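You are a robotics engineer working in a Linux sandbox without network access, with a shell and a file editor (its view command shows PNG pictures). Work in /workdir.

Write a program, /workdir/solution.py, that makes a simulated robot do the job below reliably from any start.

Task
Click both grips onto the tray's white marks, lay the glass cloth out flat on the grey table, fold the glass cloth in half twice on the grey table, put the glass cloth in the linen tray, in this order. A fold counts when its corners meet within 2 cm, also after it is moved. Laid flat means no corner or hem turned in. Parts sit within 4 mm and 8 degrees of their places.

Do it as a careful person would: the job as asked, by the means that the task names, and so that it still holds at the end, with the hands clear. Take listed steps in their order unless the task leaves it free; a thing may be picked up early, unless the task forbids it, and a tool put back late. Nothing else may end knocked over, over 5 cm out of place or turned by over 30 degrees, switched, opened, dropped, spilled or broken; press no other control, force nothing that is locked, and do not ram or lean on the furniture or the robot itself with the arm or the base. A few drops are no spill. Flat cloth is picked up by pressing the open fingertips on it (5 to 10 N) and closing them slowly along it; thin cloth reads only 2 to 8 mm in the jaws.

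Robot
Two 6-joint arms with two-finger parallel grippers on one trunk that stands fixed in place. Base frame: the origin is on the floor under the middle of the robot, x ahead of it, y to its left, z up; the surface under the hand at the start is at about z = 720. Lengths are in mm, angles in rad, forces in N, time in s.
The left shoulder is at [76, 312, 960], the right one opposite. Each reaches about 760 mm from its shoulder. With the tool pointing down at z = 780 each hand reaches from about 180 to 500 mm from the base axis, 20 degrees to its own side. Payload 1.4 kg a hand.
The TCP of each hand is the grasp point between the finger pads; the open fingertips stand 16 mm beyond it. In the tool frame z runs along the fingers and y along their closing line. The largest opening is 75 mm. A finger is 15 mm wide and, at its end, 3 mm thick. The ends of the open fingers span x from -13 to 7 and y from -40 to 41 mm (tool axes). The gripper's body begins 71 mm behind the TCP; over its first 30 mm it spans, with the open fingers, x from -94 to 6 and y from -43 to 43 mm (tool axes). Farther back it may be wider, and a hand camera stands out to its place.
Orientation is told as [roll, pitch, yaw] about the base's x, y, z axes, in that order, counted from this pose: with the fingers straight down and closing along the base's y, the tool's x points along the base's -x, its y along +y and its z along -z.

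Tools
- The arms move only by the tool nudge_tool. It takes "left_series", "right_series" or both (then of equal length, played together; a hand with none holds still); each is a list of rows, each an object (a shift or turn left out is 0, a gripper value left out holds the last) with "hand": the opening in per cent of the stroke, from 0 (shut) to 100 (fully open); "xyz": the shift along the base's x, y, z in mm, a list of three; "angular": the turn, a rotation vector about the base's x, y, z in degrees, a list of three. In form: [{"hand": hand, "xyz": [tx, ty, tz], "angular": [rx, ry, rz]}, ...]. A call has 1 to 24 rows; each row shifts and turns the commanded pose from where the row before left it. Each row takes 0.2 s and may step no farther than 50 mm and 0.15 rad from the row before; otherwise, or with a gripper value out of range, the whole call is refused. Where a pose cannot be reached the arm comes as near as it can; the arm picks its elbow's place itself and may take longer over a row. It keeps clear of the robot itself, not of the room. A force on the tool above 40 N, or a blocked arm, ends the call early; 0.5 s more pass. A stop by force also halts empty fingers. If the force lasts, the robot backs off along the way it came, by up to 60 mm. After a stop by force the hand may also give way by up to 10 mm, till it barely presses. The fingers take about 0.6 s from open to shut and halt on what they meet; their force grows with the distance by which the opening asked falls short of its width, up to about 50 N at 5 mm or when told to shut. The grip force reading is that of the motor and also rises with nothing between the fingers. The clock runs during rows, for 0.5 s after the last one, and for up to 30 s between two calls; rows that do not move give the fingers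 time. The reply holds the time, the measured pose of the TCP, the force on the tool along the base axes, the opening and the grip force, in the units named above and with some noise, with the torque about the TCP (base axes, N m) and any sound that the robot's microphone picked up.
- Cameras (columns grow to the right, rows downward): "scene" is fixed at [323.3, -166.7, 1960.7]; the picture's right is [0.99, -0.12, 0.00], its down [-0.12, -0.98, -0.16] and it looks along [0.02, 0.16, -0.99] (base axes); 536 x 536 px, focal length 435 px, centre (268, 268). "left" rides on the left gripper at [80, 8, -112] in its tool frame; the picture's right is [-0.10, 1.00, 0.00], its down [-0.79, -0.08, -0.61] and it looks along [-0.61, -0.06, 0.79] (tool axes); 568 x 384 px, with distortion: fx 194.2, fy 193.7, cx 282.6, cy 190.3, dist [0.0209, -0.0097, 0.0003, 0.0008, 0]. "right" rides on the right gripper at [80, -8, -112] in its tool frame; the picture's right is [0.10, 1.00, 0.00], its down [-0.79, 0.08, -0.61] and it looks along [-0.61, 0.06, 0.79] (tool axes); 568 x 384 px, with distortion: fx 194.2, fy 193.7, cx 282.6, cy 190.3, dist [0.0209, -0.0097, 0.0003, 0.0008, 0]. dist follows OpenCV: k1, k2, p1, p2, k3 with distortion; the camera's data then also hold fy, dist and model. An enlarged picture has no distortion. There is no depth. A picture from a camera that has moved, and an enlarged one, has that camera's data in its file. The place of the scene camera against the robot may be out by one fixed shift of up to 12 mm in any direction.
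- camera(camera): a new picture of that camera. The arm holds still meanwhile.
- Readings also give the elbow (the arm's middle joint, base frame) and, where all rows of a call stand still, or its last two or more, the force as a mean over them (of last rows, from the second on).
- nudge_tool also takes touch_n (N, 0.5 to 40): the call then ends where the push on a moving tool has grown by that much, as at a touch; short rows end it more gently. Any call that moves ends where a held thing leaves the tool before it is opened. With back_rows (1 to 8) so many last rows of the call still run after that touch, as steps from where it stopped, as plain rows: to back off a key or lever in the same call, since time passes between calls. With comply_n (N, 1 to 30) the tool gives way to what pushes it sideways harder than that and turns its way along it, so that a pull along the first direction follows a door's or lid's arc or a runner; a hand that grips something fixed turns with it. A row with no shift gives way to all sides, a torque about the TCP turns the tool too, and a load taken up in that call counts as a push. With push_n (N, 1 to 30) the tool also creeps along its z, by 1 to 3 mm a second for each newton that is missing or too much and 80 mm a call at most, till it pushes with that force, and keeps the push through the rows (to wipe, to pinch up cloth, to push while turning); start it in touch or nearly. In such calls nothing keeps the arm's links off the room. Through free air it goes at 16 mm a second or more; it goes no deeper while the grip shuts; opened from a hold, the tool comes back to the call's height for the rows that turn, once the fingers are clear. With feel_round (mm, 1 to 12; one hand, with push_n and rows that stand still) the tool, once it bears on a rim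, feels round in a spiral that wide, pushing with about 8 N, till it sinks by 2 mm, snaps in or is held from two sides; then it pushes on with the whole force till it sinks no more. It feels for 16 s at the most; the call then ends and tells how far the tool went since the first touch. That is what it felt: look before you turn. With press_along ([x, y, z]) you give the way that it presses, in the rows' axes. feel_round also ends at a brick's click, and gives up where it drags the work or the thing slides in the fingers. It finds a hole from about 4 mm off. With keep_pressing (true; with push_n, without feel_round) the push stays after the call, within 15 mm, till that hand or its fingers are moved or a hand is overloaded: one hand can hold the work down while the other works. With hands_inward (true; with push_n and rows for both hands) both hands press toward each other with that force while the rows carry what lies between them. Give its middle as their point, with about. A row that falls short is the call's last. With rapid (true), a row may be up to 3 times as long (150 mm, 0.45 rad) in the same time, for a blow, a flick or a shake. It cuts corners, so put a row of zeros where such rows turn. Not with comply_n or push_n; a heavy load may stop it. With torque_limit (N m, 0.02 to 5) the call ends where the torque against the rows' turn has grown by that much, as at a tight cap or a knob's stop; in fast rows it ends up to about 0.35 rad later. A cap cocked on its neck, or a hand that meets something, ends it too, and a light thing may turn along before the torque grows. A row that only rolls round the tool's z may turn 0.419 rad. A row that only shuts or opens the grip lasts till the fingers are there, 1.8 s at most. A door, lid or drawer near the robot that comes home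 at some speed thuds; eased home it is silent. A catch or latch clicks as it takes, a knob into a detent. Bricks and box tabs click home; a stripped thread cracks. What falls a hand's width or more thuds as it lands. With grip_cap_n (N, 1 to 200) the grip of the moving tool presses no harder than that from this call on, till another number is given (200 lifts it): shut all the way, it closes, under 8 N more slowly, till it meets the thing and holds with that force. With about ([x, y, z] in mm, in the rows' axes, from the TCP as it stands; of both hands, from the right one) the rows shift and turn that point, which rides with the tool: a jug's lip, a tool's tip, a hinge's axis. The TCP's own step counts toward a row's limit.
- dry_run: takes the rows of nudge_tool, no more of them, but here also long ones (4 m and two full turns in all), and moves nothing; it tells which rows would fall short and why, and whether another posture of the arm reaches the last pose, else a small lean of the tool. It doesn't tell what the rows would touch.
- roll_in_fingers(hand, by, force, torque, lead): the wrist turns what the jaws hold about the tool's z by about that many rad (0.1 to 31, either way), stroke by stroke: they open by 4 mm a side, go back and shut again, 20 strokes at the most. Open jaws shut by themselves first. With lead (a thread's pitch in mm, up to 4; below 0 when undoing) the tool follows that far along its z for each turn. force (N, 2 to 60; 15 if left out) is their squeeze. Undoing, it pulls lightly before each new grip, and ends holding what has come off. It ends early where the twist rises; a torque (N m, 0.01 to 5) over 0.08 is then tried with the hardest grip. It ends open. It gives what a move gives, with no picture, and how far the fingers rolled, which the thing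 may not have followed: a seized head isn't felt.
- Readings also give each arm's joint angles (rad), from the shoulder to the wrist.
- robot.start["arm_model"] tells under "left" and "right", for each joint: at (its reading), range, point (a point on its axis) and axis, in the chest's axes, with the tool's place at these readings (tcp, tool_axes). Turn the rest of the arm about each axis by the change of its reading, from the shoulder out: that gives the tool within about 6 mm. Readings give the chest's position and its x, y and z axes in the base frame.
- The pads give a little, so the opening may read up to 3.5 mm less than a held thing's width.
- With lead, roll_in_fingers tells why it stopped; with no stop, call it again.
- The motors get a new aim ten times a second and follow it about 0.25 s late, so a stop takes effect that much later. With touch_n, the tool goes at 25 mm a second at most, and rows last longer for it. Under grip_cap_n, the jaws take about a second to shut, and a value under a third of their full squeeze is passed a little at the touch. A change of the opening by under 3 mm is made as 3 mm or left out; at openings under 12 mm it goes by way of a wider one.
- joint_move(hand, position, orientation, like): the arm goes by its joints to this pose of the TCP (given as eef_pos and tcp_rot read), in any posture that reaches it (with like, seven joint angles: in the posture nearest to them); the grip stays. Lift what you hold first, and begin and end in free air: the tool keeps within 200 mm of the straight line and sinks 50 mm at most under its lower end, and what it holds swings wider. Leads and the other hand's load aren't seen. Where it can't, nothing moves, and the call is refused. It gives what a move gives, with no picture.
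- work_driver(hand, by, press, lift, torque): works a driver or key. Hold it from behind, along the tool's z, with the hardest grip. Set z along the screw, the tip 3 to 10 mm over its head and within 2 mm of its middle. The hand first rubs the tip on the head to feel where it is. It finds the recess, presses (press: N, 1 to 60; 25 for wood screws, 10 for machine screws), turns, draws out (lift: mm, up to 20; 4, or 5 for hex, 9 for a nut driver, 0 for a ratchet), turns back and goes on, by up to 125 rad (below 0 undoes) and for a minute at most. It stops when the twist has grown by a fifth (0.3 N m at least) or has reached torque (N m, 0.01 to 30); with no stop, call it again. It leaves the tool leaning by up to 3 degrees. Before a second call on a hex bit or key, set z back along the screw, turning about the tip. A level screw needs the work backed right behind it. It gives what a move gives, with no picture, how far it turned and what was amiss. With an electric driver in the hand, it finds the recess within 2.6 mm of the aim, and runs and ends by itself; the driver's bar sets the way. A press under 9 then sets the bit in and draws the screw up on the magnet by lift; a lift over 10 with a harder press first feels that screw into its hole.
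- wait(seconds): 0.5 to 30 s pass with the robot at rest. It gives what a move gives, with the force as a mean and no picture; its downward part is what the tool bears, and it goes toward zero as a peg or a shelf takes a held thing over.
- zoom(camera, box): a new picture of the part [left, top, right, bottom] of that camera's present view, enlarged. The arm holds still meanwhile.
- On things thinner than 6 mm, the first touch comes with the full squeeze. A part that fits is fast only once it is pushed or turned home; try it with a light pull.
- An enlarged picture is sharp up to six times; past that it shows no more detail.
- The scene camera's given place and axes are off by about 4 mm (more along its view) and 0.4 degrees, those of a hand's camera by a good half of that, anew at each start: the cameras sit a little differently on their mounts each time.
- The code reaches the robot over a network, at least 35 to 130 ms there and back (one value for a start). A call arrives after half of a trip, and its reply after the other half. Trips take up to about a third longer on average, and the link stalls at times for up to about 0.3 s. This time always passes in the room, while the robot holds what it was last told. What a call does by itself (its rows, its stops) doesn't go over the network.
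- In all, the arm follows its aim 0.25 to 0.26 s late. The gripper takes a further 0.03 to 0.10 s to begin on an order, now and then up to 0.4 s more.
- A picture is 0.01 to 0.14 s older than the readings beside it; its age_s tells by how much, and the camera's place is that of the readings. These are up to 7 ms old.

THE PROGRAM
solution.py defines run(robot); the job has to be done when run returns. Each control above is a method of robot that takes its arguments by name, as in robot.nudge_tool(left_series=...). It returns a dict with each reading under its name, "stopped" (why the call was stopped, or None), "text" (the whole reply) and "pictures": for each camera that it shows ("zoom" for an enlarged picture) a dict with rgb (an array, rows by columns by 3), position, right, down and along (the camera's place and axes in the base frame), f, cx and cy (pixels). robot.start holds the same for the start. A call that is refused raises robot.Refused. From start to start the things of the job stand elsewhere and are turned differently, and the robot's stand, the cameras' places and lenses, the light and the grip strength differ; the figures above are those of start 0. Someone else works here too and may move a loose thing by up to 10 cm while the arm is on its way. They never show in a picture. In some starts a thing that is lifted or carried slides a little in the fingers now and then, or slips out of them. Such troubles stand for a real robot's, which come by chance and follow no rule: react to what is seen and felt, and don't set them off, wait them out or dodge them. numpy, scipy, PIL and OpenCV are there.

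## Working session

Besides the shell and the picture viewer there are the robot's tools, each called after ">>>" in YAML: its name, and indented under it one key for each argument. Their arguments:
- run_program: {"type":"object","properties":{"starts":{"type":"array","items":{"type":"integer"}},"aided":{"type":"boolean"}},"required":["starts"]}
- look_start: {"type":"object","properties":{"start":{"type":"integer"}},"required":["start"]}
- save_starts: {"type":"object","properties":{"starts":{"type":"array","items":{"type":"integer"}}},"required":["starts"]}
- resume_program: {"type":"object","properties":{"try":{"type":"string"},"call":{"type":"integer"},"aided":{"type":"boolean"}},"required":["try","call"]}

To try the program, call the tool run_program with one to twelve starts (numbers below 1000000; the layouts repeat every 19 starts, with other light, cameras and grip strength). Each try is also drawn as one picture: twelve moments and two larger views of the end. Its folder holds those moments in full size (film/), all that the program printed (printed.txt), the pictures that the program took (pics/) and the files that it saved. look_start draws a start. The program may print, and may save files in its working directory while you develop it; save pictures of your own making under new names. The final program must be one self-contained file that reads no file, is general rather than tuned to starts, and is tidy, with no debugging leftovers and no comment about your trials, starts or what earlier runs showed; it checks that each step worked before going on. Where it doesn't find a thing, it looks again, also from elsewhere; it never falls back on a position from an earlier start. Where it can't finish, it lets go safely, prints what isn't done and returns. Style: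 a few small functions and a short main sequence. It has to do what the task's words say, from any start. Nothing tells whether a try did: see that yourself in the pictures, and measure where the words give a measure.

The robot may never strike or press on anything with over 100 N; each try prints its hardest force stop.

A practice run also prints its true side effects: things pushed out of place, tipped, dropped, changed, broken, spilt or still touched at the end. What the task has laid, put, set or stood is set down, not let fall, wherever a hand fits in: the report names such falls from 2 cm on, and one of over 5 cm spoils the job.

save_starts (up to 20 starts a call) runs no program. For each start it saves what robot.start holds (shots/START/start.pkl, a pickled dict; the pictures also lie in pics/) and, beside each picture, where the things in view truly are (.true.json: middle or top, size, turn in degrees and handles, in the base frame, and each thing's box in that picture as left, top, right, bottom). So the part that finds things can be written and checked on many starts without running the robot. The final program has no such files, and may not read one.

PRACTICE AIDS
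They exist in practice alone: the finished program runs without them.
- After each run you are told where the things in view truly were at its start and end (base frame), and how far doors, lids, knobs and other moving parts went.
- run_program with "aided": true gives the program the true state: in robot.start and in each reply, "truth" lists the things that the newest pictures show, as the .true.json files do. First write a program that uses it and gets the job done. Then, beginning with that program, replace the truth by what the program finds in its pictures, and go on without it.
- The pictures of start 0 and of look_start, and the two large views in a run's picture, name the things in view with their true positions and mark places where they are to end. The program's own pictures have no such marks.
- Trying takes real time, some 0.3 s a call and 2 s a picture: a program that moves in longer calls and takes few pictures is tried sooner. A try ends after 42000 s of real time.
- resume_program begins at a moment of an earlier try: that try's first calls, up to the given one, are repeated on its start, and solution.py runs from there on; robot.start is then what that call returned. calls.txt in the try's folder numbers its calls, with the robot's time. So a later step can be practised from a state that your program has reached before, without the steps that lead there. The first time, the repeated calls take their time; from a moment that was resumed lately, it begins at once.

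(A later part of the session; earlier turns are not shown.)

```bash
cd /workdir && cat src/5_cloth.py
```

```text
# ---------------------------------------------------------------- taking hold of the cloth

TOUCH = TABLE + TIP  # the TCP's height when the fingertips stand on the table
PINCH = 42.0  # the opening with which the pinch of a hem begins
MIDDLE_PINCH = 48.0  # and that of the middle line
INSET = (26.5, 8.5)  # from a corner to its pinch: along the long edge, and inward
NEAR_EDGE = 285.0  # where the spread cloth is to begin, clear of the trunk


def sight_tray(rig, tray):
    """Learn both arms' errors from the tray, in postures like those for the cloth."""
    for hand in HANDS:
        for across, z, degrees, lean in ((-190, 880, 40, 25), (-170, 830, 15, 30)):
            place = tray.point(-110, across, z)
            rig.travel({hand: holding(rig, hand, np.r_[max(place[0], 335), place[1:]], facing(degrees, lean))})
            rig.sight_fingers(hand)
            rig.locate(hand, tray.outline, yellowness)
        park(rig, [hand])


def leaning(rig, hand, place, degrees, leans=(20, 27, 34, 41, 47, 10, 0, -10, -20, -28)):
    """The tool at a place with the first lean that reaches it."""
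    for lean in leans:
        pose = Pose(place, facing(degrees, lean))
        if rig.reaches(hand, pose) and rig.reaches(hand, pose, 12 * UP) and rig.reaches(hand, raised(pose, 90)):
            return pose
    raise Trouble("a place on the cloth is out of reach")


def tilted(rot, way, degrees):
    """A tool's orientation with the wrist tipped along a level way."""
    return turn(np.radians(degrees) * np.cross(UP, way)) @ rot


def holding(rig, hand, place, rot, way=heading(180)):
    """The pose at a place, tilted along a way or leant as little as the reach needs."""
    for tilt, lean in sorted(product(range(-42, 46, 7), range(-25, 46, 5)), key=lambda change: 2 * change[0] ** 2 + change[1] ** 2):
        pose = Pose(place, tilted(rot, way, tilt) @ turn([0.0, -np.radians(lean), 0.0]))
        if rig.reaches(hand, pose):
            if tilt or lean: print("      holding", hand, place, tilt, lean)  # DEV
            return pose
    raise Trouble("a place for the cloth is out of reach")


def through(*stages):
    return {h: [stage[h] for stage in stages] for h in stages[0]}


def approach(rig, cloth, goals, opening):
    """Come over a cloth that lies level, and match the hands' pictures to it."""
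    rig.jaws(list(goals), opening)
    rig.travel({h: holding(rig, h, goal.pos + 120 * UP, goal.rot) for h, goal in goals.items()})
    for hand in goals:
        rig.locate(hand, cloth.outline, greenness)
    rig.move({h: raised(goal, 50) for h, goal in goals.items()})
    for hand in goals:
        rig.locate(hand, cloth.outline, greenness)


def bear_down(rig, goals, force, fingers=2):
    """Press the open fingertips down till they have found the table's height, and with two fingers its slope; gives the poses in which they rest."""
    rig.settle({h: raised(goal, 8) for h, goal in goals.items()})
    rig.move({h: raised(goal, 1) for h, goal in goals.items()}, step=8)
    for _ in range(4):
        with suppress(Trouble):
            rig.press(goals, force)
        misses = [rig.rests_at(h, goal, fingers) for h, goal in goals.items()]
        print("      felt", [(round(m[0], 1), round(np.degrees(m[1]), 2)) for m in misses], [rig.now[h + "_contact_force"][2] for h in goals], [rig.pose(h).pos - goal.pos for h, goal in goals.items()])  # DEV
        goals = {h: Pose(at(rig.pose(h).pos, goal.pos[2]), goal.rot) for h, goal in goals.items()}
        if all((fingers < 2 or abs(slope) < 0.008) and abs(height) < 2 for height, slope in misses):
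            break
    return goals


def pinch(rig, goals, force=10, fingers=2, keep=0):
    """Press the open fingertips on the cloth, gather a pleat, take it under a lighter push and lift it a little; gives the poses of the pinch."""
    goals = bear_down(rig, goals, 12, fingers)
    peek(rig, goals, "pressed")  # DEV
    narrow = max(max(rig.width(h) for h in goals) - 32, 13)
    for _ in range(6):
        with suppress(Trouble):  # a call may end as the cloth shifts under the fingers
            rig.press(goals, force)
            rig.jaws(list(goals), *np.arange(max(rig.width(h) for h in goals) - 7, narrow + 3, -7), narrow)
            break
    peek(rig, goals, "gathered")  # DEV
    with suppress(Trouble):
        rig.press({h: raised(goal, 0 if keep else 1.5) for h, goal in goals.items()}, keep)
    for _ in range(3):
        with suppress(Trouble):
            rig.jaws(list(goals), 0)
            break
    print("      shut", [rig.pose(h).pos - goal.pos for h, goal in goals.items()])  # DEV
    with suppress(Trouble):
        rig.move({h: raised(goal, 22) for h, goal in goals.items()}, step=15)
    peek(rig, goals, f"pinched {[rig.width(h) for h in goals]}")  # DEV
    return goals


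def check_hold(rig, hands, layers=1):
    if min(rig.width(h) for h in hands) < 1.8 * layers - 0.9:
        raise Trouble("the fingers do not hold the cloth")


def smooth_out(rig, goals, outward):
    """Set pinched hems down, and open the fingers on them so that the outer ones iron the pleats flat."""
    rig.settle({h: raised(goal, 8) for h, goal in goals.items()}, within=2, tries=2)
    rig.move({h: raised(goal, 1) for h, goal in goals.items()}, step=8)
    rig.press(goals, 5)
    openings = np.linspace(14, PINCH, 4)
    paths = {h: [Pose(goal.pos + opening * (outward[h] / 2 + 0.02 * UP), tilted(goal.rot, outward[h], 3.5)) for opening in openings] for h, goal in goals.items()}
    rig.move(paths, load=5 * UP, openings=openings)
    peek(rig, goals, "opened")  # DEV
    rig.move({h: [raised(rig.pose(h), height) for height in (0, 45)] for h in goals}, step=12)


def set_down(rig):
    """Draw what the hands still hold of the cloth down onto the table, and let go of it."""
    poses = {h: rig.pose(h) for h in HANDS if 1 < rig.width(h) < 8 and rig.pose(h).pos[2] > TOUCH + 45}
    if poses:
        with suppress(Trouble):
            rig.move({h: holding(rig, h, at((LANE, pose.pos[1]), TOUCH + 20), facing(bearing(pose.rot[:, 1]) - 90, 10)) for h, pose in poses.items()}, step=20)
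    let_go(rig, HANDS)


# ---------------------------------------------------------------- spreading

def outward_of(corner):
    return side_of(corner.hand) * heading(corner.inward + 90)


def corner_pose(rig, hand, corner, inset=INSET):
    return leaning(rig, hand, at(corner.place - inset[0] * outward_of(corner) + inset[1] * heading(corner.inward), TOUCH), corner.inward)


def close_look(rig, hand, corner, within):
    """Find a corner again in the hand's picture."""
    view = rig.glance(hand)
    seen = find_corners(view, corner.place, within + 45, corner.inward + np.arange(-15, 16, 3), step=0.5 if within < 30 else 1.0, by_stripe=0)
    print("   near", hand, [(round(float(k.score), 2), (k.place - corner.place)[:2].round(1).tolist(), int(k.inward), k.hand, k.hemmed) for k in seen]); save("close", view.image)  # DEV
    seen = [other for other in seen if other[3:] == corner[3:] and norm(other.place - corner.place) < within]
    if not seen:
        raise Trouble("the corner is no longer there")
    return seen[0]


def take_corner(rig, hand, corner):
    """Pinch up the hem next to a corner, with the outer finger just on its edge."""
    rig.jaws([hand], 62)
    rig.travel({hand: raised(corner_pose(rig, hand, corner), 90)})
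    for _ in range(3):
        rig.jaws([hand], 62)
        rig.move({hand: raised(corner_pose(rig, hand, corner), 55)})
        corner = close_look(rig, hand, corner, 45)
        rig.settle({hand: raised(corner_pose(rig, hand, corner), 8)}, within=1.5)
        corner = close_look(rig, hand, corner, 15)
        rig.jaws([hand], PINCH)
        goals = pinch(rig, {hand: corner_pose(rig, hand, corner)}, keep=6)
        if 1.2 < rig.width(hand) < 3.3:
            return goals[hand]
        if rig.width(hand) > 1.2:
            smooth_out(rig, goals, {hand: outward_of(corner)})
    raise Trouble("a corner would not be pinched")


def draw_out(rig, hand, corner, target):
    """Slide a corner to another place under the open fingertips, and turn it square to the robot."""
    rig.jaws([hand], 24)
    rig.travel({hand: raised(corner_pose(rig, hand, corner), 90)})
    rig.move({hand: raised(corner_pose(rig, hand, corner), 55)})
    bear_down(rig, {hand: corner_pose(rig, hand, close_look(rig, hand, corner, 45), (23, 13))}, 8)
    rig.move({hand: leaning(rig, hand, at(target, TOUCH), 0)}, step=12, load=7 * UP)
    peek(rig, [hand], "slid")  # DEV
    rig.move({hand: [raised(rig.pose(hand), height) for height in (0, 45)]}, step=12)
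    park(rig, [hand])


def tighten(rig, stage, span, most):
    """Draw the hands apart till the cloth holds them back; gives the span that keeps it just taut."""
    for span in np.arange(span + 12, most, 12):
        rig.move(stage(span), step=10)
        reached = (rig.pose("left").pos - rig.pose("right").pos)[1]
        if span - reached > 14:
            break
    print("   span", span, round(reached, 1))  # DEV
    return reached + 5


def hang_and_lay(rig, corners, middle):
    """Lift the cloth by two corners till it hangs free, and draw it down over the table."""
    first = take_corner(rig, "right", corners["right"])
    rig.move({"right": Pose(first.pos - 20 * outward_of(corners["right"]) + 15 * UP, first.rot)}, step=15)
    take_corner(rig, "left", corners["left"])

    def both(x, height, lean, span):
        return {h: Pose(np.array([x, middle + side_of(h) * span / 2, TOUCH + height]), facing(0, lean)) for h in HANDS}

    def furthest(xs, height, lean):
        return next(x for x in xs if all(rig.reaches(h, pose) for h, pose in both(x, height, lean, span).items()))

    span = LONG - 2 * INSET[0] - PINCH - 20
    far, end = furthest(range(720, 400, -10), SHORT, 82) - 8, furthest(range(int(NEAR_EDGE), 400, 5), 0, 0) + INSET[1]
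    rig.move(through(both(430, 170, 45, span - 15), both(540, SHORT, 68, span), both(far, SHORT, 82, span)), step=25)
    span = tighten(rig, lambda span: both(far, SHORT, 82, span), span, LONG - 20)
    peek(rig, [], f"hang {far} {end}")  # DEV
    rig.move(through(both(far, SHORT - 35, 80, span), both(end + 90, 90, 30, span), both(end + 5, 30, 3, span), both(end, 18, 0, span)), step=20)
    smooth_out(rig, both(end + 2, 0, 0, span), {h: side_of(h) * heading(90) for h in HANDS})
    park(rig)


def spread_further(rig, cloth, middle):
    """Take one step toward a flat cloth."""
    corners = near_pair(cloth)
    if not corners:
        raise Trouble("no two corners lie open")
    left = corners["left"]
    if norm(left.place - corners["right"].place) < 300:
        target = left.place + 130 * heading(left.inward + 135)
        draw_out(rig, "right", left, (max(target[0], 350), target[1]))
    else:
        hang_and_lay(rig, corners, middle)


def flat_corner(rig, cloth, hand, ahead):
    """Where a corner of the spread cloth lies, if it lies open; a hand looks for one that the scene camera does not show."""
    place, inward = cloth.point(ahead, side_of(hand)), cloth.line + 90 + 90 * ahead

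    def shown(view):
        seen = find_corners(view, place, 80, inward + np.arange(-15, 16, 5), step=1.0)
        print("   shows", [(round(float(k.score), 2), (k.place - place)[:2].round(1).tolist(), int(k.inward), k.hand, k.hemmed) for k in seen])  # DEV
        return [corner.place for corner in seen if corner.score > 0.72 and norm(corner.place - place) < 40][:1]

    if found := shown(cloth.view):
        return found
    rig.travel({hand: holding(rig, hand, at(cloth.point(0.3 * ahead, side_of(hand)), TOUCH + 90), facing(cloth.line - 90 * side_of(hand), 10))})
    view = rig.locate(hand, cloth.outline, greenness)
    park(rig, [hand])
    return shown(view)


def lies_flat(rig, cloth):
    """Whether all four corners lie open, with edges of full length between them."""
    if not cloth.measures(FLAT, 16):
        return False
    ring = [place for corner in (("left", -1), ("right", -1), ("right", 1), ("left", 1)) for place in flat_corner(rig, cloth, *corner)]
    if len(ring) == 4: print("   sides", norm(ring - np.roll(ring, -1, 0), axis=1))  # DEV
    return len(ring) == 4 and (norm(ring - np.roll(ring, -1, 0), axis=1) > np.array([LONG, SHORT] * 2) - 22).all()


# ---------------------------------------------------------------- folding

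def end_near(rig, guess, degrees):
    """The middle of the cloth's end that lies near a place, looking along the cloth toward it."""
    points = grid(at(guess, CLOTH_LEVEL), (50, 110), degrees)
    green = rig.look(guess, 120).sample(points, greenness) > 0
    across = green[:10].mean(0) > 0.8
    if across.sum() < 40:
        raise Trouble("the cloth's end is not in sight")
    last = len(green) - 1 - green[::-1, across].argmax(0)
    print("      end", last[::14] - 50)  # DEV
    return points[int(np.median(last)), 110]


def end_of(rig, cloth, hand):
    return end_near(rig, cloth.point(0, side_of(hand)), cloth.line + 90 * side_of(hand))


def stripe_border(view, place, line, reach=20, level=CLOTH_LEVEL - 1):
    """The point near a place where, going along a bearing, the green gives way to a stripe."""
    points = grid(at(place, level), (reach, 6), line, 0.25)
    green = (view.sample(points, greenness) > 0).mean(1) > 0.5
    ends = np.nonzero(green[:-1] & ~green[1:])[0]
    if not len(ends):
        raise Trouble("a stripe is not in sight")
    return points[ends[0], 24]


def lopsidedness(rig, hand, line):
    """How much more cloth lies beyond a pinch of the middle line than before it."""
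    view, place = rig.glance(hand), rig.pose(hand).pos
    far, near = (stripe_border(view, place + 55 * heading(way), way, 35) for way in (line, line + 180))
    print("      lopsided", hand, round((far - place) @ heading(line), 1), round((near - place) @ heading(line), 1))  # DEV
    return (far + near - 2 * place) @ heading(line) - STRIPE


def take_middle(rig, hand, goal, line):
    """Pinch up the long middle line at one of its ends."""
    level = goal.rot
    for roll in (0.0, -1.0, 1.0, -2.0):
        rig.jaws([hand], MIDDLE_PINCH)
        rig.settle({hand: raised(goal, 9)})
        goal = Pose(at(stripe_border(rig.glance(hand), goal.pos, line), TOUCH), tilted(level, heading(line), roll))
        held = pinch(rig, {hand: goal}, force=14, fingers=1)
        if 1.2 < rig.width(hand) < 3.3 and abs(lopsidedness(rig, hand, line)) < 10:
            return held[hand]
        print("   RETRY middle", hand, rig.width(hand))  # DEV
        smooth_out(rig, held, {hand: np.zeros(3)})
    raise Trouble("the cloth's middle would not be pinched")


def first_fold(rig, cloth, middle):
    """Lift the long middle line till both halves hang together, and draw them down away from the robot."""
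    ends, line = {h: end_of(rig, cloth, h) for h in HANDS}, cloth.line
    goals = {h: leaning(rig, h, at(ends[h] - 14 * side_of(h) * heading(line + 90), TOUCH), line - 90 * side_of(h), (10, 0, 20)) for h in HANDS}
    approach(rig, cloth, goals, MIDDLE_PINCH)
    goals = {h: take_middle(rig, h, goal, line) for h, goal in goals.items()}
    span, end = norm(goals["left"].pos - goals["right"].pos) + 4, 500

    def both(x, height):
        places = {h: np.array([x, middle + side_of(h) * span / 2, TOUCH + height]) for h in HANDS}
        return {h: holding(rig, h, places[h], facing(-90 * side_of(h), 10)) for h in HANDS}

    rig.move(through(both(460, 185), both(end - 238, 175)), step=20)
    check_hold(rig, HANDS)
    peek(rig, [], "hang")  # DEV
    variants(rig, both, end)  # DEV
    rig.move(through(*(both(end - short, height) for short, height in ((232, 166), (155, 138), (105, 108), (58, 62), (14, 18), (0, 9)))), step=15)
    rig.move(through(*(both(end + opening / 2, 8) for opening in (16, 32, 48))), openings=(16, 32, 48))
    rig.move(through(both(end + 24, 9), both(end + 22, 55)), step=15)
    park(rig)


def askew(rig, line):
    """How far the half that the right hand is laying down lies too far ahead, judged by its stripe and that of the lower half."""
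    view, place, way, behind = rig.glance("right"), rig.pose("right").pos, heading(line + 90), np.arange(-120, -44, 15)
    lower = stripe_border(view, place + 27 * way, line, 40) @ heading(line)
    upper = [stripe_border(view, place + back * way, line, 40, TABLE + 5) @ heading(line) for back in behind]
    print("      top stripe", np.array(upper) - lower, "hand", round(place @ heading(line) - lower, 1)); save("peek", view.image)  # DEV
    return np.polyval(np.polyfit(behind, upper, 1), 27) - lower + 9


def second_fold(rig, cloth):
    """Sweep up both layers of the strip's right end and roll it over onto the left one, till the fold lies at the middle."""
    line, half, start = cloth.line, cloth.size[0] / 2, at(cloth.point(0, -1), TOUCH)
    way, across = heading(line + 90), heading(line)

    def over(forward, height, tilt=0.0):
        return {"right": holding(rig, "right", start + forward * way + height * UP, tilted(facing(line, 15), -way, tilt), -way)}

    def stripe_at(forward):
        return stripe_border(rig.glance("right"), start + forward * way, line, 35) @ across

    approach(rig, cloth, over(19, 1, 2.4), 52)
    rig.settle(over(19, 9, 2.4))
    held = stripe_at(25) + 9  # the pinch draws the corners in a little
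    held -= pinch(rig, over(19, 1, 2.4))["right"].pos @ across
    check_hold(rig, ["right"], layers=2)
    far = end_of(rig, cloth, "left")
    lower = stripe_border(rig.look(far, 120), far - 20 * way, line, 35) @ across
    rig.move(through(over(70, 70), over(160, 140), over(half, 175)), step=20)
    start = at(far - 2 * half * way, TOUCH)
    rig.move(over(2 * half - 150, 125), step=15)
    forward = 2 * half - 66
    for _ in range(5):
        with suppress(Trouble):
            seen = stripe_at(2 * half - 20)
            print("   lower", round(seen - lower, 1), "held", round(held, 1))  # DEV
            lower = seen if abs(seen - lower) < 16 else lower
        start += (lower - held - start @ across) * across
        rig.settle(over(forward, 60), within=2, tries=2)
        excess = 0.4 * (2 * half - 50 - forward)
        with suppress(Trouble):
            excess = (far - end_near(rig, far - half * way, line - 90)) @ way - half + 3
        print("   at", round(forward - 2 * half), "excess", round(excess, 1))  # DEV
        if excess < 2.5:
            break
        forward += np.clip(1.4 * excess, 6, 25)
    for tries_left in (2, 1, 0):
        rig.settle(over(forward + 6, 18), within=2, tries=1)
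        miss = 0.0
        with suppress(Trouble):
            miss = np.clip(askew(rig, line), -20, 20)
        print("   askew", round(miss, 1))  # DEV
        if abs(miss) < 4 or not tries_left:
            break
        rig.move(over(forward - 30, 95), step=15)
        start -= 0.8 * miss * across
        rig.move(over(forward - 30, 95))
        rig.settle(over(forward, 60), within=2, tries=2)
    rig.jaws(["right"], 14, 30, 30)
    with suppress(Trouble): print("   askew open", round(askew(rig, line), 1))  # DEV
    rig.move(through(over(forward + 41, 16), over(forward + 47, 35), over(forward + 47, 70)), step=10)
    park(rig, ["right"])


def uncurl(rig, cloth):
    """Pin the packet with one finger, stroke its curled corners down with the other, and bend them the other way."""
    line, way, end = cloth.line, heading(cloth.line + 90), end_of(rig, cloth, "left")
    pin = leaning(rig, "left", at(end - 75 * way - 55 * heading(line), TOUCH + 4), line, (15, 20, 27, 10))

    def opened(opening, lift=0.0):
        return {"left": Pose(pin.pos + opening / 2 * way + lift / 2 * UP, tilted(pin.rot, -way, np.degrees(lift / opening)))}

    def stroke(openings, force, lift=0.0):
        with suppress(Trouble):
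            rig.move(through(*(opened(opening, lift * min(1, opening / 25 - 0.6)) for opening in openings)), load=force * UP, openings=openings)

    approach(rig, cloth, opened(26), 26)
    pin = Pose(bear_down(rig, opened(26), 8)["left"].pos - 13 * way, pin.rot)
    stroke(np.linspace(26, 62, 6), 6, lift=3.5)
    with suppress(Trouble):
        rig.press(opened(62), 11)
    stroke((55, 48, 41, 34), 11)
    peek(rig, ["left"], "gathered")  # DEV
    stroke((42, 50, 58), 7)
    rig.move({"left": [raised(rig.pose("left"), height) for height in (0, 45)]}, step=12)
    peek(rig, ["left"], "up")  # DEV
    park(rig, ["left"])


# ---------------------------------------------------------------- putting it away

LANE = 345.0  # the x along which the packet is pushed past the tray
OVERHANG = 31.0  # how far the packet's loose end juts over the table's edge to be taken


def slide_to_edge(rig, cloth, edge):
    """Push the packet under the fingertips past the tray, till its loose end juts over the table's left edge."""
    line, way = cloth.line, heading(cloth.line + 90)
    loose, closed = (end_of(rig, cloth, hand) for hand in HANDS)
    start = holding(rig, "left", at(loose - 75 * way, TOUCH + 4), facing(line - 30, 10))
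    approach(rig, cloth, {"left": start}, 20)
    rig.settle({"left": raised(start, 8)}, within=2, tries=2)
    rig.move({"left": raised(start, 1)}, step=8)
    rig.press({"left": start}, 6)
    last, fold = edge + OVERHANG - (loose - rig.pose("left").pos) @ way, edge + OVERHANG - (loose - closed) @ way
    path = [holding(rig, "left", at((LANE, start.pos[1] + share * (last - start.pos[1])), TOUCH + 4), facing(-30, 10)) for share in (0.1, 0.5, 1)]
    rig.move({"left": path}, step=15, load=6 * UP)
    for _ in range(4):
        miss = at(path[-1].pos - rig.pose("left").pos, 0)
        print("   miss", miss)  # DEV
        with suppress(Trouble):
            miss[1] = np.clip(fold - end_near(rig, (LANE, fold), -90)[1], miss[1] - 15, miss[1] + 15)
        print("   seen", miss)  # DEV
        if -4 < miss[1] < 2.5:
            break
        rig.trim["left"][:3] += 0.8 * miss
        rig.move({"left": path[-1]}, step=8, load=6 * UP)
    rig.move({"left": [raised(rig.pose("left"), height) for height in (0, 45)]}, step=12)
    park(rig, ["left"])


def take_packet(rig, tray, place):
    """Bring one finger up under the end that juts out at a place on the table's edge, and shut the other on all four layers."""
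    def jaw(out, height, opening=STROKE):
        return {"left": Pose(place + out * heading(90) + height * UP - TIP * rot[:, 2] - (opening / 2 + 1.5) * rot[:, 1], rot)}

    for lean in (10, 15, 20, 25, 30, 5, 0):
        rot = tilted(facing(15, lean), heading(105), 50)
        if all(rig.reaches("left", jaw(*stage)["left"]) for stage in ((50, 50), (50, -38), (10, -38))):
            break
    else:
        raise Trouble("the table's edge is out of reach")
    print("   lean", lean)  # DEV
    rig.jaws(["left"], STROKE)
    rig.travel(jaw(50, 50))
    rig.locate("left", tray.outline, yellowness)
    rig.move(jaw(50, -5))
    rig.locate("left", tray.outline, yellowness)
    rig.settle(jaw(45, -36), within=2, tries=2)
    rig.settle(jaw(11, -36), within=1.5)
    peek(rig, ["left"], "under")  # DEV
    rig.move(through(jaw(15, -15), jaw(10, 3)), step=8)
    peek(rig, ["left"], "up")  # DEV
    with suppress(Trouble):
        rig.move(through(*(jaw(8, 3, opening) for opening in (55, 35, 14))), openings=(55, 35, 14))
    rig.jaws(["left"], 0)
    peek(rig, ["left"], f"shut {rig.width('left')}")  # DEV
    if not 2.8 < rig.width("left") < 6.5:
        rig.jaws(["left"], 35)
        rig.move(through(jaw(45, 3, 35), jaw(50, 50, 35)), step=12)
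        raise Trouble("the fingers do not hold all four layers")


def lay_in_tray(rig, tray):
    """Let the packet hang from its level loose end, and draw it down into the tray away from the robot."""
    start, hem = rig.pose("left").pos, heading(0) @ rig.pose("left").rot
    lean, last = np.degrees(np.arctan2(hem[2], -hem[0])), 85

    def carried(place, degrees, tilt=-8):  # with the wrist tipped back, the corners cannot fold under
        ahead = heading(degrees + 90)
        return holding(rig, "left", place, tilted(facing(degrees, lean), ahead, tilt), ahead)

    def over(along, height):
        return carried(tray.point(along, 14, FLOOR + TIP + height), tray.yaw - 90)

    rig.move({"left": [carried(start + (0, -18, 14), 0, 20), carried(start + (0, -36, 25), 0)]}, step=15)
    rig.move({"left": [carried(start + (0, -90, 110), 0), carried(at(start + (0, -160, 0), TOUCH + 200), 0),
                       carried(at(start + (0, -180, 0), TOUCH + 295), -30), over(-130, 295), over(-146, 245)]}, step=20)
    peek(rig, ["left"], "hang")  # DEV
    check_hold(rig, ["left"], layers=2)
    rig.move({"left": [over(-105, 218), over(-52, 185), over(last - 55, 90), over(last - 12, 40), over(last, 18)]}, step=14)
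    peek(rig, ["left"], "low")  # DEV
    rig.move({"left": [over(last + opening / 2, 18) for opening in (14, 26)]}, openings=(14, 26))
    rig.move({"left": [over(last + 35, 18), over(last + 38, 45), over(last + 30, 90)]}, step=15)
    park(rig)
```

```bash
cd /workdir && cat src/1_core.py src/0_dev.py src/6_main.py
```

```text
"""Click two grips onto a tray, spread a glass cloth, fold it twice and lay it in the tray.

All places are in the frame of the scene camera's picture. The hand cameras are matched against what
that picture shows, and a running estimate of the arms' joint errors turns such places into commands.
"""
import copy
from collections import namedtuple
from contextlib import suppress
from itertools import product

import cv2
import numpy as np
from scipy import ndimage
from scipy.spatial import cKDTree
from scipy.spatial.transform import Rotation

np.set_printoptions(precision=1, suppress=True, linewidth=170)  # DEV
HANDS = ("left", "right")
UP = np.array([0.0, 0.0, 1.0])
TOOL_DOWN = np.diag([-1.0, 1.0, -1.0])
TABLE = 720.0
TIP = 16.5  # from the TCP down to where the fingertips touch
STROKE = 75.0
TRUNK = 238.0  # how far ahead an upright wrist has to stay to clear the robot
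JOINT_STIFFNESS = np.array([70.0, 70.0, 70.0, 8.7, 8.7, 8.7])  # N m per rad

Pose = namedtuple("Pose", "pos rot")
norm = np.linalg.norm


class Trouble(Exception):
    """A step did not go as planned."""


# ---------------------------------------------------------------- geometry

def unit(vector):
    return np.asarray(vector, float) / (norm(vector) + 1e-12)


def turn(rotation_vector):
    return cv2.Rodrigues(np.asarray(rotation_vector, float))[0]


def turn_between(start, end):
    return Rotation.from_matrix(end @ start.T).as_rotvec()


def heading(degrees):
    return np.array([np.cos(np.radians(degrees)), np.sin(np.radians(degrees)), 0.0])


def bearing(vector):
    return np.degrees(np.arctan2(vector[1], vector[0]))


def wrap(degrees, period=360.0):
    return (degrees + period / 2) % period - period / 2


def at(place, z):
    return np.array([place[0], place[1], z], float)


def raised(pose, height):
    return Pose(pose.pos + height * UP, pose.rot)


def facing(degrees, lean=0.0):
    """The tool with its camera behind it and its fingers leaning toward a bearing; it closes across that."""
    return turn(np.radians(degrees) * UP) @ turn([0.0, -np.radians(lean), 0.0]) @ TOOL_DOWN


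# ---------------------------------------------------------------- the robot

class Arm:
    """Kinematics of one arm."""

    def __init__(self, model, chest):
        self.real = [i for i, axis in enumerate(model["axis"]) if norm(axis) > 0.5]
        self.home = np.array(model["at"])[self.real]
        self.low, self.high = np.array(model["range"])[self.real].T
        self.points = np.array(model["point"])[self.real] + chest
        self.axes = np.array([unit(model["axis"][i]) for i in self.real])
        self.tool = Pose(np.array(model["tcp"]) + chest, np.array(model["tool_axes"]).T)

    def forward(self, joints):
        """The tool's pose, and its shift and turn per rad of each joint."""
        rot, shift, points, axes = np.eye(3), np.zeros(3), [], []
        for axis, point, angle in zip(self.axes, self.points, joints - self.home):
            points.append(rot @ point + shift)
            axes.append(rot @ axis)
            step = turn(axis * angle)
            shift, rot = shift + rot @ (point - step @ point), rot @ step
        pose = Pose(rot @ self.tool.pos + shift, rot @ self.tool.rot)
        return pose, np.vstack([np.cross(axes, pose.pos - np.array(points)).T, np.array(axes).T])

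    def solve(self, pose, margin=0.0):
        """The joint angles that come nearest to a pose, and whether they reach it."""
        low, high = self.low + margin * np.array([1, 1, 5, 1, 1, 1]), self.high - margin
        scale = np.repeat([1.0, 200.0], 3)
        joints = self.home.copy()
        for _ in range(25):
            now, slopes = self.forward(joints)
            miss, slopes = scale * np.r_[pose.pos - now.pos, turn_between(now.rot, pose.rot)], scale[:, None] * slopes
            if norm(miss) < 0.3:
                return joints, True
            step = np.linalg.solve(slopes.T @ slopes + 30 * np.eye(6), slopes.T @ miss)
            joints = np.clip(joints + step * min(1.0, 0.5 / np.abs(step).max()), low, high)
        return joints, False


class Calibration:
    """A Kalman filter for both arms' joint errors and the scene camera's shift."""

    FIRST = np.radians([0.7, 0.7, 1.0, 2.5, 2.0, 2.5])
    DRIFT = np.radians([0.25, 0.25, 0.35, 0.9, 0.6, 0.6])

    def __init__(self):
        self.state = np.zeros(15)
        self.spread = np.diag(np.r_[self.FIRST, self.FIRST, 9.0, 9.0, 1.5] ** 2)
        self.posture = {}

    @staticmethod
    def effect(hand, slopes):
        blocks = [slopes * (hand == other) for other in HANDS]
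        return np.hstack(blocks + [np.eye(6, 3)])

    def error(self, hand, slopes):
        return self.effect(hand, slopes) @ self.state

    def doubt(self, hand, joints, slopes):
        """The covariance of the error at a new posture."""
        share = min(1.0, 0.1 + norm(joints - self.posture.get(hand, joints)))
        self.posture[hand] = joints
        own = np.arange(6) + 6 * HANDS.index(hand)
        self.spread[own, own] += share * self.DRIFT ** 2
        effect = self.effect(hand, slopes)
        return effect @ self.spread @ effect.T

    def learn(self, hand, slopes, change, before, after):
        gain = self.spread @ self.effect(hand, slopes).T @ np.linalg.inv(before)
        self.state += gain @ change
        self.spread -= gain @ (before - after) @ gain.T


class Rig:
    """The robot with its commanded poses, its latest readings and its calibration."""

    def __init__(self, robot):
        self.robot, self.now = robot, robot.start
        if "left_eef_pos" not in self.now:  # DEV
            self.now = robot.wait(seconds=0.5)  # DEV
        if "scene" not in robot.start["pictures"]:  # DEV
            robot.start["pictures"]["scene"] = robot.camera(camera="scene")["pictures"]["scene"]  # DEV
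        self.scene = View(robot.start["pictures"]["scene"])
        self.arms = {h: Arm(robot.start["arm_model"][h], np.array(self.now["chest position"])) for h in HANDS}
        self.aim = {h: self.read(h) for h in HANDS}
        self.trim = {h: np.zeros(6) for h in HANDS}  # what the joints' sag and friction take from a command just now
        self.jolted = set()  # hands whose command is not known well since a stop
        self.mount = {h: np.zeros(3) for h in HANDS}  # how far each camera sits off its given place, in tool axes
        self.clicks = 0
        self.calibration = Calibration()

    def read(self, hand):
        rot = Rotation.from_euler("xyz", self.now[hand + "_tcp_rot"]).as_matrix() @ TOOL_DOWN
        return Pose(np.array(self.now[hand + "_eef_pos"]), rot)

    def joints(self, hand):
        return np.array(self.now[hand + "_joint angles"])[self.arms[hand].real]

    def width(self, hand):
        return self.now[hand + "_grip_width"]

    def error(self, hand, joints):
        return self.calibration.error(hand, self.arms[hand].forward(joints)[1])

    def pose(self, hand):
        """Where the tool truly is, as far as is known."""
        read, error = self.read(hand), self.error(hand, self.joints(hand))
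        return Pose(read.pos + error[:3], turn(error[3:]) @ read.rot)

    def command(self, hand, pose, load=(0.0, 0.0, 0.0)):
        """The command that brings the tool truly to a pose, also where a load (N) acts on its fingertips."""
        arm = self.arms[hand]
        slopes = arm.forward(arm.solve(pose)[0])[1]
        torques = slopes.T @ np.r_[load, np.cross(-TIP * UP, load)] / 1000
        change = self.trim[hand] - self.calibration.error(hand, slopes) - slopes @ (torques / JOINT_STIFFNESS)
        return Pose(pose.pos + change[:3], turn(change[3:]) @ pose.rot)

    def reaches(self, hand, pose, load=(0.0, 0.0, 0.0)):
        goal = self.command(hand, pose, load)
        overhang = 42 * max(0.0, -goal.rot[0, 0]) + 105 * min(goal.rot[0, 2], 0.55)
        beside = abs((goal.pos + goal.rot @ (94, 0, -112))[1]) > 520  # the camera is past the trunk's end
        return (beside or goal.pos[0] - overhang > TRUNK) and self.arms[hand].solve(goal, 0.08)[1]

    def play(self, rows, **options):
        """Send rows; a stop, a slip or a row that falls short is trouble."""
        for first in range(0, len(next(iter(rows.values()))), 24):
            self.now = self.robot.nudge_tool(**{h + "_series": r[first:first + 24] for h, r in rows.items()}, **options)
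            notes(self.now)  # DEV
            self.clicks += any(line.startswith("heard") and ("snap" in line or "click" in line) for line in self.now["text"].splitlines())
            if self.now["stopped"] or "out of reach" in self.now["text"]:
                self.aim.update({h: self.read(h) for h in rows})
                self.jolted.update(rows)
                raise Trouble(self.now["stopped"] or "a place is out of reach")

    def steer(self, paths, step=30.0, openings=(), **options):
        """Play paths of commanded poses, at most step mm a row, with an opening of the jaws for each pose if given."""
        rows = {h: [] for h in paths}
        for index, goals in enumerate(zip(*paths.values())):
            legs = {h: (goal.pos - self.aim[h].pos, turn_between(self.aim[h].rot, goal.rot)) for h, goal in zip(paths, goals)}
            count = int(max(max(norm(shift) / step, norm(spin) / min(0.14, 0.006 * step)) for shift, spin in legs.values())) + 1
            jaws = {"hand": 100 * openings[index] / STROKE} if len(openings) else {}
            for hand, (shift, spin) in legs.items():
                rows[hand] += [{"xyz": (shift / count).tolist(), "angular": np.degrees(spin / count).tolist(), **jaws}] * count
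            self.aim.update(zip(paths, goals))
        self.play(rows, **options)

    def move(self, paths, step=30.0, load=(0.0, 0.0, 0.0), **options):
        """Move hands together through true poses: one pose or a list of them for each."""
        paths = {h: [path] if isinstance(path, Pose) else path for h, path in paths.items()}
        self.steer({h: [self.command(h, pose, load) for pose in path] for h, path in paths.items()}, step, **options)

    def travel(self, goals):
        """Move hands through free air the way that their joints turn, rising or sinking evenly."""
        paths = {}
        for hand, goal in goals.items():
            arm, start = self.arms[hand], self.pose(hand)
            self.trim[hand] = np.zeros(6)
            if hand in self.jolted:
                self.jolted.remove(hand)
                self.aim[hand] = self.read(hand)
            first, last = arm.solve(start)[0], arm.solve(goal)[0]
            between = {share: arm.forward(first + share * (last - first))[0] for share in (0.25, 0.5, 0.75)}
            paths[hand] = [Pose(at(pose.pos, start.pos[2] + share * (goal.pos - start.pos)[2]), pose.rot) for share, pose in between.items()] + [goal]
        self.move(paths, step=48)

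    def settle(self, goals, within=1.0, tries=4):
        """Go to poses in free air and work off what the soft joints fall short of them."""
        self.move(goals, step=15)
        for _ in range(tries):
            misses = {h: np.r_[goal.pos - self.pose(h).pos, turn_between(self.pose(h).rot, goal.rot)] for h, goal in goals.items()}
            if all(norm(miss[:3]) < within and norm(miss[3:]) < 0.009 * within for miss in misses.values()):
                return
            for hand, miss in misses.items():
                self.trim[hand] += 0.9 * miss
            self.move(goals)

    def press(self, goals, force):
        """Bear down on what the tools rest on at these poses, without skidding."""
        self.move(goals, step=7, load=force * UP)

    def rests_at(self, hand, goal, fingers=2):
        """Correct the calibration by a tool that rests at a goal's height, and on two fingers at its slope; gives by how much it was off."""
        joints, pose = self.joints(hand), self.pose(hand)
        slopes = self.arms[hand].forward(joints)[1]
        before = self.calibration.doubt(hand, joints, slopes)
        felt = np.array([np.r_[UP, 0, 0, 0], np.r_[0, 0, 0, np.cross(pose.rot[:, 1], UP)]])
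        miss = np.array([goal.pos[2] - pose.pos[2], goal.rot[2, 1] - pose.rot[2, 1]])
        gain = before @ felt.T @ np.linalg.inv(felt @ before @ felt.T + np.diag([0.4, 0.002 if fingers == 2 else 1.0]) ** 2)
        self.calibration.learn(hand, slopes, gain @ miss, before, before - gain @ felt @ before)
        return miss

    def unload(self, hands):
        """Take the push off the tools, so that they cannot spring forward."""
        with suppress(Trouble):
            self.steer({h: [raised(self.read(h), 2)] for h in hands}, step=20)

    def jaws(self, hands, *openings, **options):
        self.play({h: [{"hand": 100 * mm / STROKE} for mm in openings] for h in hands}, **options)

    def enlarge(self, camera, view, centre, half):
        """An enlarged picture of a square on the table, of which a view shows the whole."""
        corners = view.pixels([at(centre, TABLE) + 1.2 * half * heading(angle) for angle in range(0, 360, 30)])
        size = np.array(view.image.shape[1::-1])
        span = int(min(np.ptp(corners, axis=0).max(), size.min()))
        left, top = np.clip(corners.mean(0) - span / 2, 0, size - span).astype(int).tolist()
        reply = self.robot.zoom(camera=camera, box=[left, top, left + span, top + span])
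        self.truth = reply.get("truth")  # DEV
        return View(reply["pictures"]["zoom"])

    def look(self, centre, half):
        return self.enlarge("scene", self.scene, centre, half)

    def placed(self, hand, view):
        """A picture of a hand's camera, placed where that camera truly is."""
        read = self.read(hand)
        view = view.moved(read.pos, np.r_[read.rot @ self.mount[hand], 0, 0, 0])
        return view.moved(read.pos, self.error(hand, self.joints(hand)))

    def glance(self, hand):
        reply = self.robot.camera(camera=hand)
        self.truth = reply.get("truth")  # DEV
        return self.placed(hand, View(reply["pictures"][hand]))

    def peer(self, hand, centre, half):
        return self.placed(hand, self.enlarge(hand, self.glance(hand), centre, half))

    def sight_fingers(self, hand):
        """Learn how a camera sits on its hand from where it shows the tip of the shut fingers."""
        self.jaws([hand], 0)
        view, pose, steps = self.glance(hand), self.pose(hand), np.arange(-12, 12.1, 0.25)
        tip, across = pose.pos + pose.rot @ [5.0, 0.0, 15.3], pose.rot[:, 1]
        down = np.cross(unit(tip - view.centre), across)
        light = view.sample(tip + steps[:, None, None] * down + steps[None, :, None] * across).max(-1)
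        dark = biggest(light < np.sqrt(np.percentile(light, 2) * np.median(light)))
        top = np.argmax(dark.sum(1) > 8)
        end = dark[top + 6:top + 18]
        print("   fingers", hand, steps[top], (end * steps).sum() / end.sum(), end.sum() / 48)  # DEV
        if abs(steps[top]) < 7 and 3.5 < end.sum() / 48 < 6.5:
            self.mount[hand] -= (steps[top] * down + (end * steps).sum() / end.sum() * across) @ pose.rot

    def locate(self, hand, outline, colour, blur=1.0):
        """Correct the calibration by matching a hand's picture to a known outline; gives the corrected picture."""
        view, pose, joints = self.glance(hand), self.pose(hand), self.joints(hand)
        places, normals = borders(colour(view.image))
        clear = clear_of_fingers(view, pose, self.width(hand), places)
        slopes = self.arms[hand].forward(joints)[1]
        before = self.calibration.doubt(hand, joints, slopes)
        points, tangents = outline(view)
        change, after, fitted = align(places[clear], normals[clear], lambda change: drawn(view.moved(pose.pos, change), points, tangents), before, blur)
        show_fit(self, hand, view.moved(pose.pos, change), points, change, after, fitted, clear.sum(), before)  # DEV
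        if fitted < 60 or change @ np.linalg.solve(before, change) > 45:
            raise Trouble("the hand camera does not see things where they were")
        self.calibration.learn(hand, slopes, change, before, after)
        return view.moved(pose.pos, change)



PARKED = {"left": Pose(np.array([170.0, 520.0, 960.0]), facing(30)), "right": Pose(np.array([130.0, -80.0, 1010.0]), facing(75, 25))}


def park(rig, hands=HANDS):
    """Take hands up and out of the scene camera's way."""
    poses = {h: rig.pose(h) for h in hands}
    with suppress(Trouble):
        rig.move({h: Pose(at(pose.pos, max(pose.pos[2], 830)), pose.rot) for h, pose in poses.items()}, step=40)
    rig.travel({h: PARKED[h] for h in hands})


def let_go(rig, hands):
    """Open hands where they are, and park them."""
    opening = max(40, *(rig.width(h) for h in hands))
    for _ in range(4):
        rig.unload(hands)
        with suppress(Trouble):
            rig.jaws(hands, opening)
        if min(rig.width(h) for h in hands) > opening - 5:
            break
    park(rig, hands)

# DEV-BEGIN
import pickle, time, builtins
LOG = open("log.txt", "a", buffering=1) if __name__ != "__main__" else None
def print(*a, **k):
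    builtins.print(*a, **k, file=LOG)
def notes(reply):
    extra = [l for l in reply["text"].split("\n") if not l.startswith(("t:", "left_", "right_", "chest", "left joints allow", "right joints allow", "stops so far", "hardest press"))]
    if extra: print("   note:", reply["t"], [e[:150] for e in extra])

COUNT = [0]
def save(name, image):
    COUNT[0] += 1
    cv2.imwrite(f"d{COUNT[0]:03d}_{name}.png", np.clip(image[:, :, ::-1], 0, 255).astype(np.uint8))

def show_fit(rig, hand, view, points, change, after, fitted, seen, before):
    e = rig.error(hand, rig.joints(hand)); sd = np.sqrt(np.diag(after))
    print(f"   locate#{COUNT[0] + 1}", hand, "chg", change[:3], np.degrees(change[3:]), "err", e[:3], np.degrees(e[3:]), "sd", sd[:3], np.degrees(sd[3:]), "fit", fitted, "/", seen, "chi", round(change @ np.linalg.solve(before, change), 1))
    im = view.image.copy()
    for q in view.pixels(points)[::3]:
        if 0 <= q[0] < im.shape[1] - 1 and 0 <= q[1] < im.shape[0] - 1: im[int(q[1] + 0.5), int(q[0] + 0.5)] = (255, 0, 0)
    save("loc_" + hand, im)

def show(rig, tag, hands=HANDS):
    for h in hands:
        print(f"{tag} t={rig.now['t']} {h}", rig.pose(h).pos, "lag", rig.read(h).pos - rig.aim[h].pos, np.degrees(turn_between(rig.aim[h].rot, rig.read(h).rot)), "F", np.array(rig.now[h + "_contact_force"]), "w", rig.width(h))

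def true_things(rig, name):
    return [x for x in (getattr(rig, "truth", None) or []) if x["name"] == name]

def true_corners(rig):
    for t in true_things(rig, "glass cloth"):
        c = np.array(t["own_corners"])
        print("   TRUE cloth", c.astype(int).tolist(), t["lies_open"], t["top_z"], "01,12,23,30,02,13:", np.array([norm(c[i] - c[j]) for i, j in ((0, 1), (1, 2), (2, 3), (3, 0), (0, 2), (1, 3))]), {k: v for k, v in t.items() if k not in ("name", "centre", "corners", "own_corners", "top_z", "lies_open")})
        return c

def dump(rig):
    print("STATE", rig.now["t"], repr(dict(state=np.r_[rig.calibration.state, rig.mount["left"], rig.mount["right"]].round(5).tolist())))

def true_grips(rig, tag=""):
    trays = [t for t in true_things(rig, "linen tray") if "centre" in t]
    for g in true_things(rig, "tray grip"):
        if trays and (not tag or g["centre"][2] > 740):
            t = trays[0]; d = np.array(g["centre"]) - t["centre"]
            print("   TRUE grip", tag, "in tray", np.array([d @ heading(t["yaw"] + 90), d @ heading(t["yaw"] + 180)]), g["foot_top_z"], "yaw", wrap(g["yaw"] - t["yaw"], 180), "tilt", g["tilt"], "tray", t["centre"][:2], t["yaw"] + 90)
# DEV-END

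# DEV-BEGIN
def restore(rig, state):
    rig.calibration.state = np.array(state[:15]); rig.calibration.spread *= 0.15
    if len(state) > 15: rig.mount = {"left": np.array(state[15:18]), "right": np.array(state[18:21])}
S17 = [-3e-05, -0.00263, 0.00853, -0.06736, -0.00308, 0.07092, -0.0169, 0.00509, -0.02083, -0.02843, 0.01307, 0.01047, -3.3957, -8.29311, -0.1647]
# DEV-END
# DEV-BEGIN
BOX = [150, 60, 420, 240]
def peek(rig, hands, tag=""):
    for h in hands:
        save("peek", rig.robot.zoom(camera=h, box=BOX)["pictures"]["zoom"]["rgb"])
    if not hands: save("peek", rig.look((450, -100), 420).image)
    for h in list(hands) + ["left"]:
        rig.glance(h); c = true_things(rig, "glass cloth")
        if c: break
    c = np.array(c[0]["own_corners"]) if c else np.zeros((4, 3))
    print("   peek", tag, [rig.pose(h).pos.round().astype(int).tolist() for h in hands], "c0", c[0].astype(int), "0-3", (c[0] - c[3]).astype(int), "1-2", (c[1] - c[2]).astype(int), "0-1", (c[0] - c[1]).astype(int), "3-2", (c[3] - c[2]).astype(int))
# DEV-END
# DEV-BEGIN
def variants(rig, both, end):
    V = {
        "V0": ((232, 166), (155, 138), (105, 108), (58, 62), (14, 18), (0, 9)),
        "low": ((232, 166), (195, 138), (155, 100), (112, 55), (75, 22), (10, 16), (0, 9)),
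        "mid": ((232, 166), (185, 138), (140, 100), (100, 65), (45, 45), (10, 18), (0, 9)),
        "back": ((130, 175), (140, 160), (238, 138), (225, 146), (155, 138), (105, 108), (58, 62), (14, 18), (0, 9)),
    }
    for name, path in V.items():
        rig.move(through(*(both(end - short, height) for short, height in path)), step=15)
        mismatch(rig, name)
        rig.move(through(both(end - 80, 110), both(end - 150, 180), both(end - 238, 175)), step=25)
        mismatch(rig, "hang")
def mismatch(rig, tag):
    rig.look((450, -100), 420)
    c = np.array(true_things(rig, "glass cloth")[0]["own_corners"])
    print("   VAR", tag, (c[0] - c[1]).astype(int), (c[3] - c[2]).astype(int), c[0].astype(int), c[3].astype(int))
# DEV-END


# ---------------------------------------------------------------- the job

def make_room(rig):
    """Slide the tray away along the table's left edge; gives that edge's y."""
    tray = find_tray(rig)
    edge = left_edge(rig, tray)
    print("   edges", edge, [(t["top"][0] - 390, t["top"][1] + 475) for t in true_things(rig, "grey table")])  # DEV
    sight_tray(rig, tray)
    bring_tray(rig, Tray(np.array([LANE + 276, min(edge - 132, 378)]), 0.0, ()))
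    return edge


def fold_and_stow(rig, edge, folds=0):
    """Look at the cloth and take the step that its shape calls for, till it lies folded in the tray."""
    spreads = 0  # DEV
    for _ in range(12):
        try:
            tray, cloth = find_tray(rig), Cloth(rig)
            dump(rig)  # DEV
            middle = min(-45, tray.right_edge() - 290)
            print("   box", cloth.centre, cloth.size, round(cloth.line, 1), "folds", folds, "edge", edge)  # DEV
            if tray.level_under(cloth.centre) == FLOOR:
                return
            if folds >= 2 and cloth.measures(PACKET, 30):
                if folds == 2:
                    folds = 3
                    print("STEP uncurl")  # DEV
                    uncurl(rig, cloth)
                elif cloth.point(0, 1)[1] < edge + 14:
                    print("STEP slide")  # DEV
                    slide_to_edge(rig, cloth, edge)
                else:
                    print("STEP stow")  # DEV
                    take_packet(rig, tray, at((cloth.centre[0] - 12, edge), TABLE))
                    lay_in_tray(rig, tray)
            elif folds and cloth.measures(STRIP, 18):
                folds = 2
                print("STEP fold2")  # DEV
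                second_fold(rig, cloth)
            elif lies_flat(rig, cloth):
                folds = 1
                print("STEP fold1")  # DEV
                first_fold(rig, cloth, middle)
            else:
                spreads += 1  # DEV
                if spreads > 3: break  # DEV
                folds = 0
                print("STEP spread")  # DEV
                spread_further(rig, cloth, middle)
        except Trouble as trouble:
            print(f"Looking again: {trouble}.")
            if "no two corners" in str(trouble): break  # DEV
            set_down(rig)
    raise Trouble("the cloth is not folded in the tray")


def run(robot):
    rig = Rig(robot)
    try:
        park(rig)
        home = find_tray(rig)
        fit_grips(rig)
        fold_and_stow(rig, make_room(rig))
        print("STEP home")  # DEV
        bring_tray(rig, home)
        Cloth(rig)  # DEV
    except Trouble as trouble:
        builtins.print("FAILED", trouble)  # DEV
        let_go(rig, HANDS)
```

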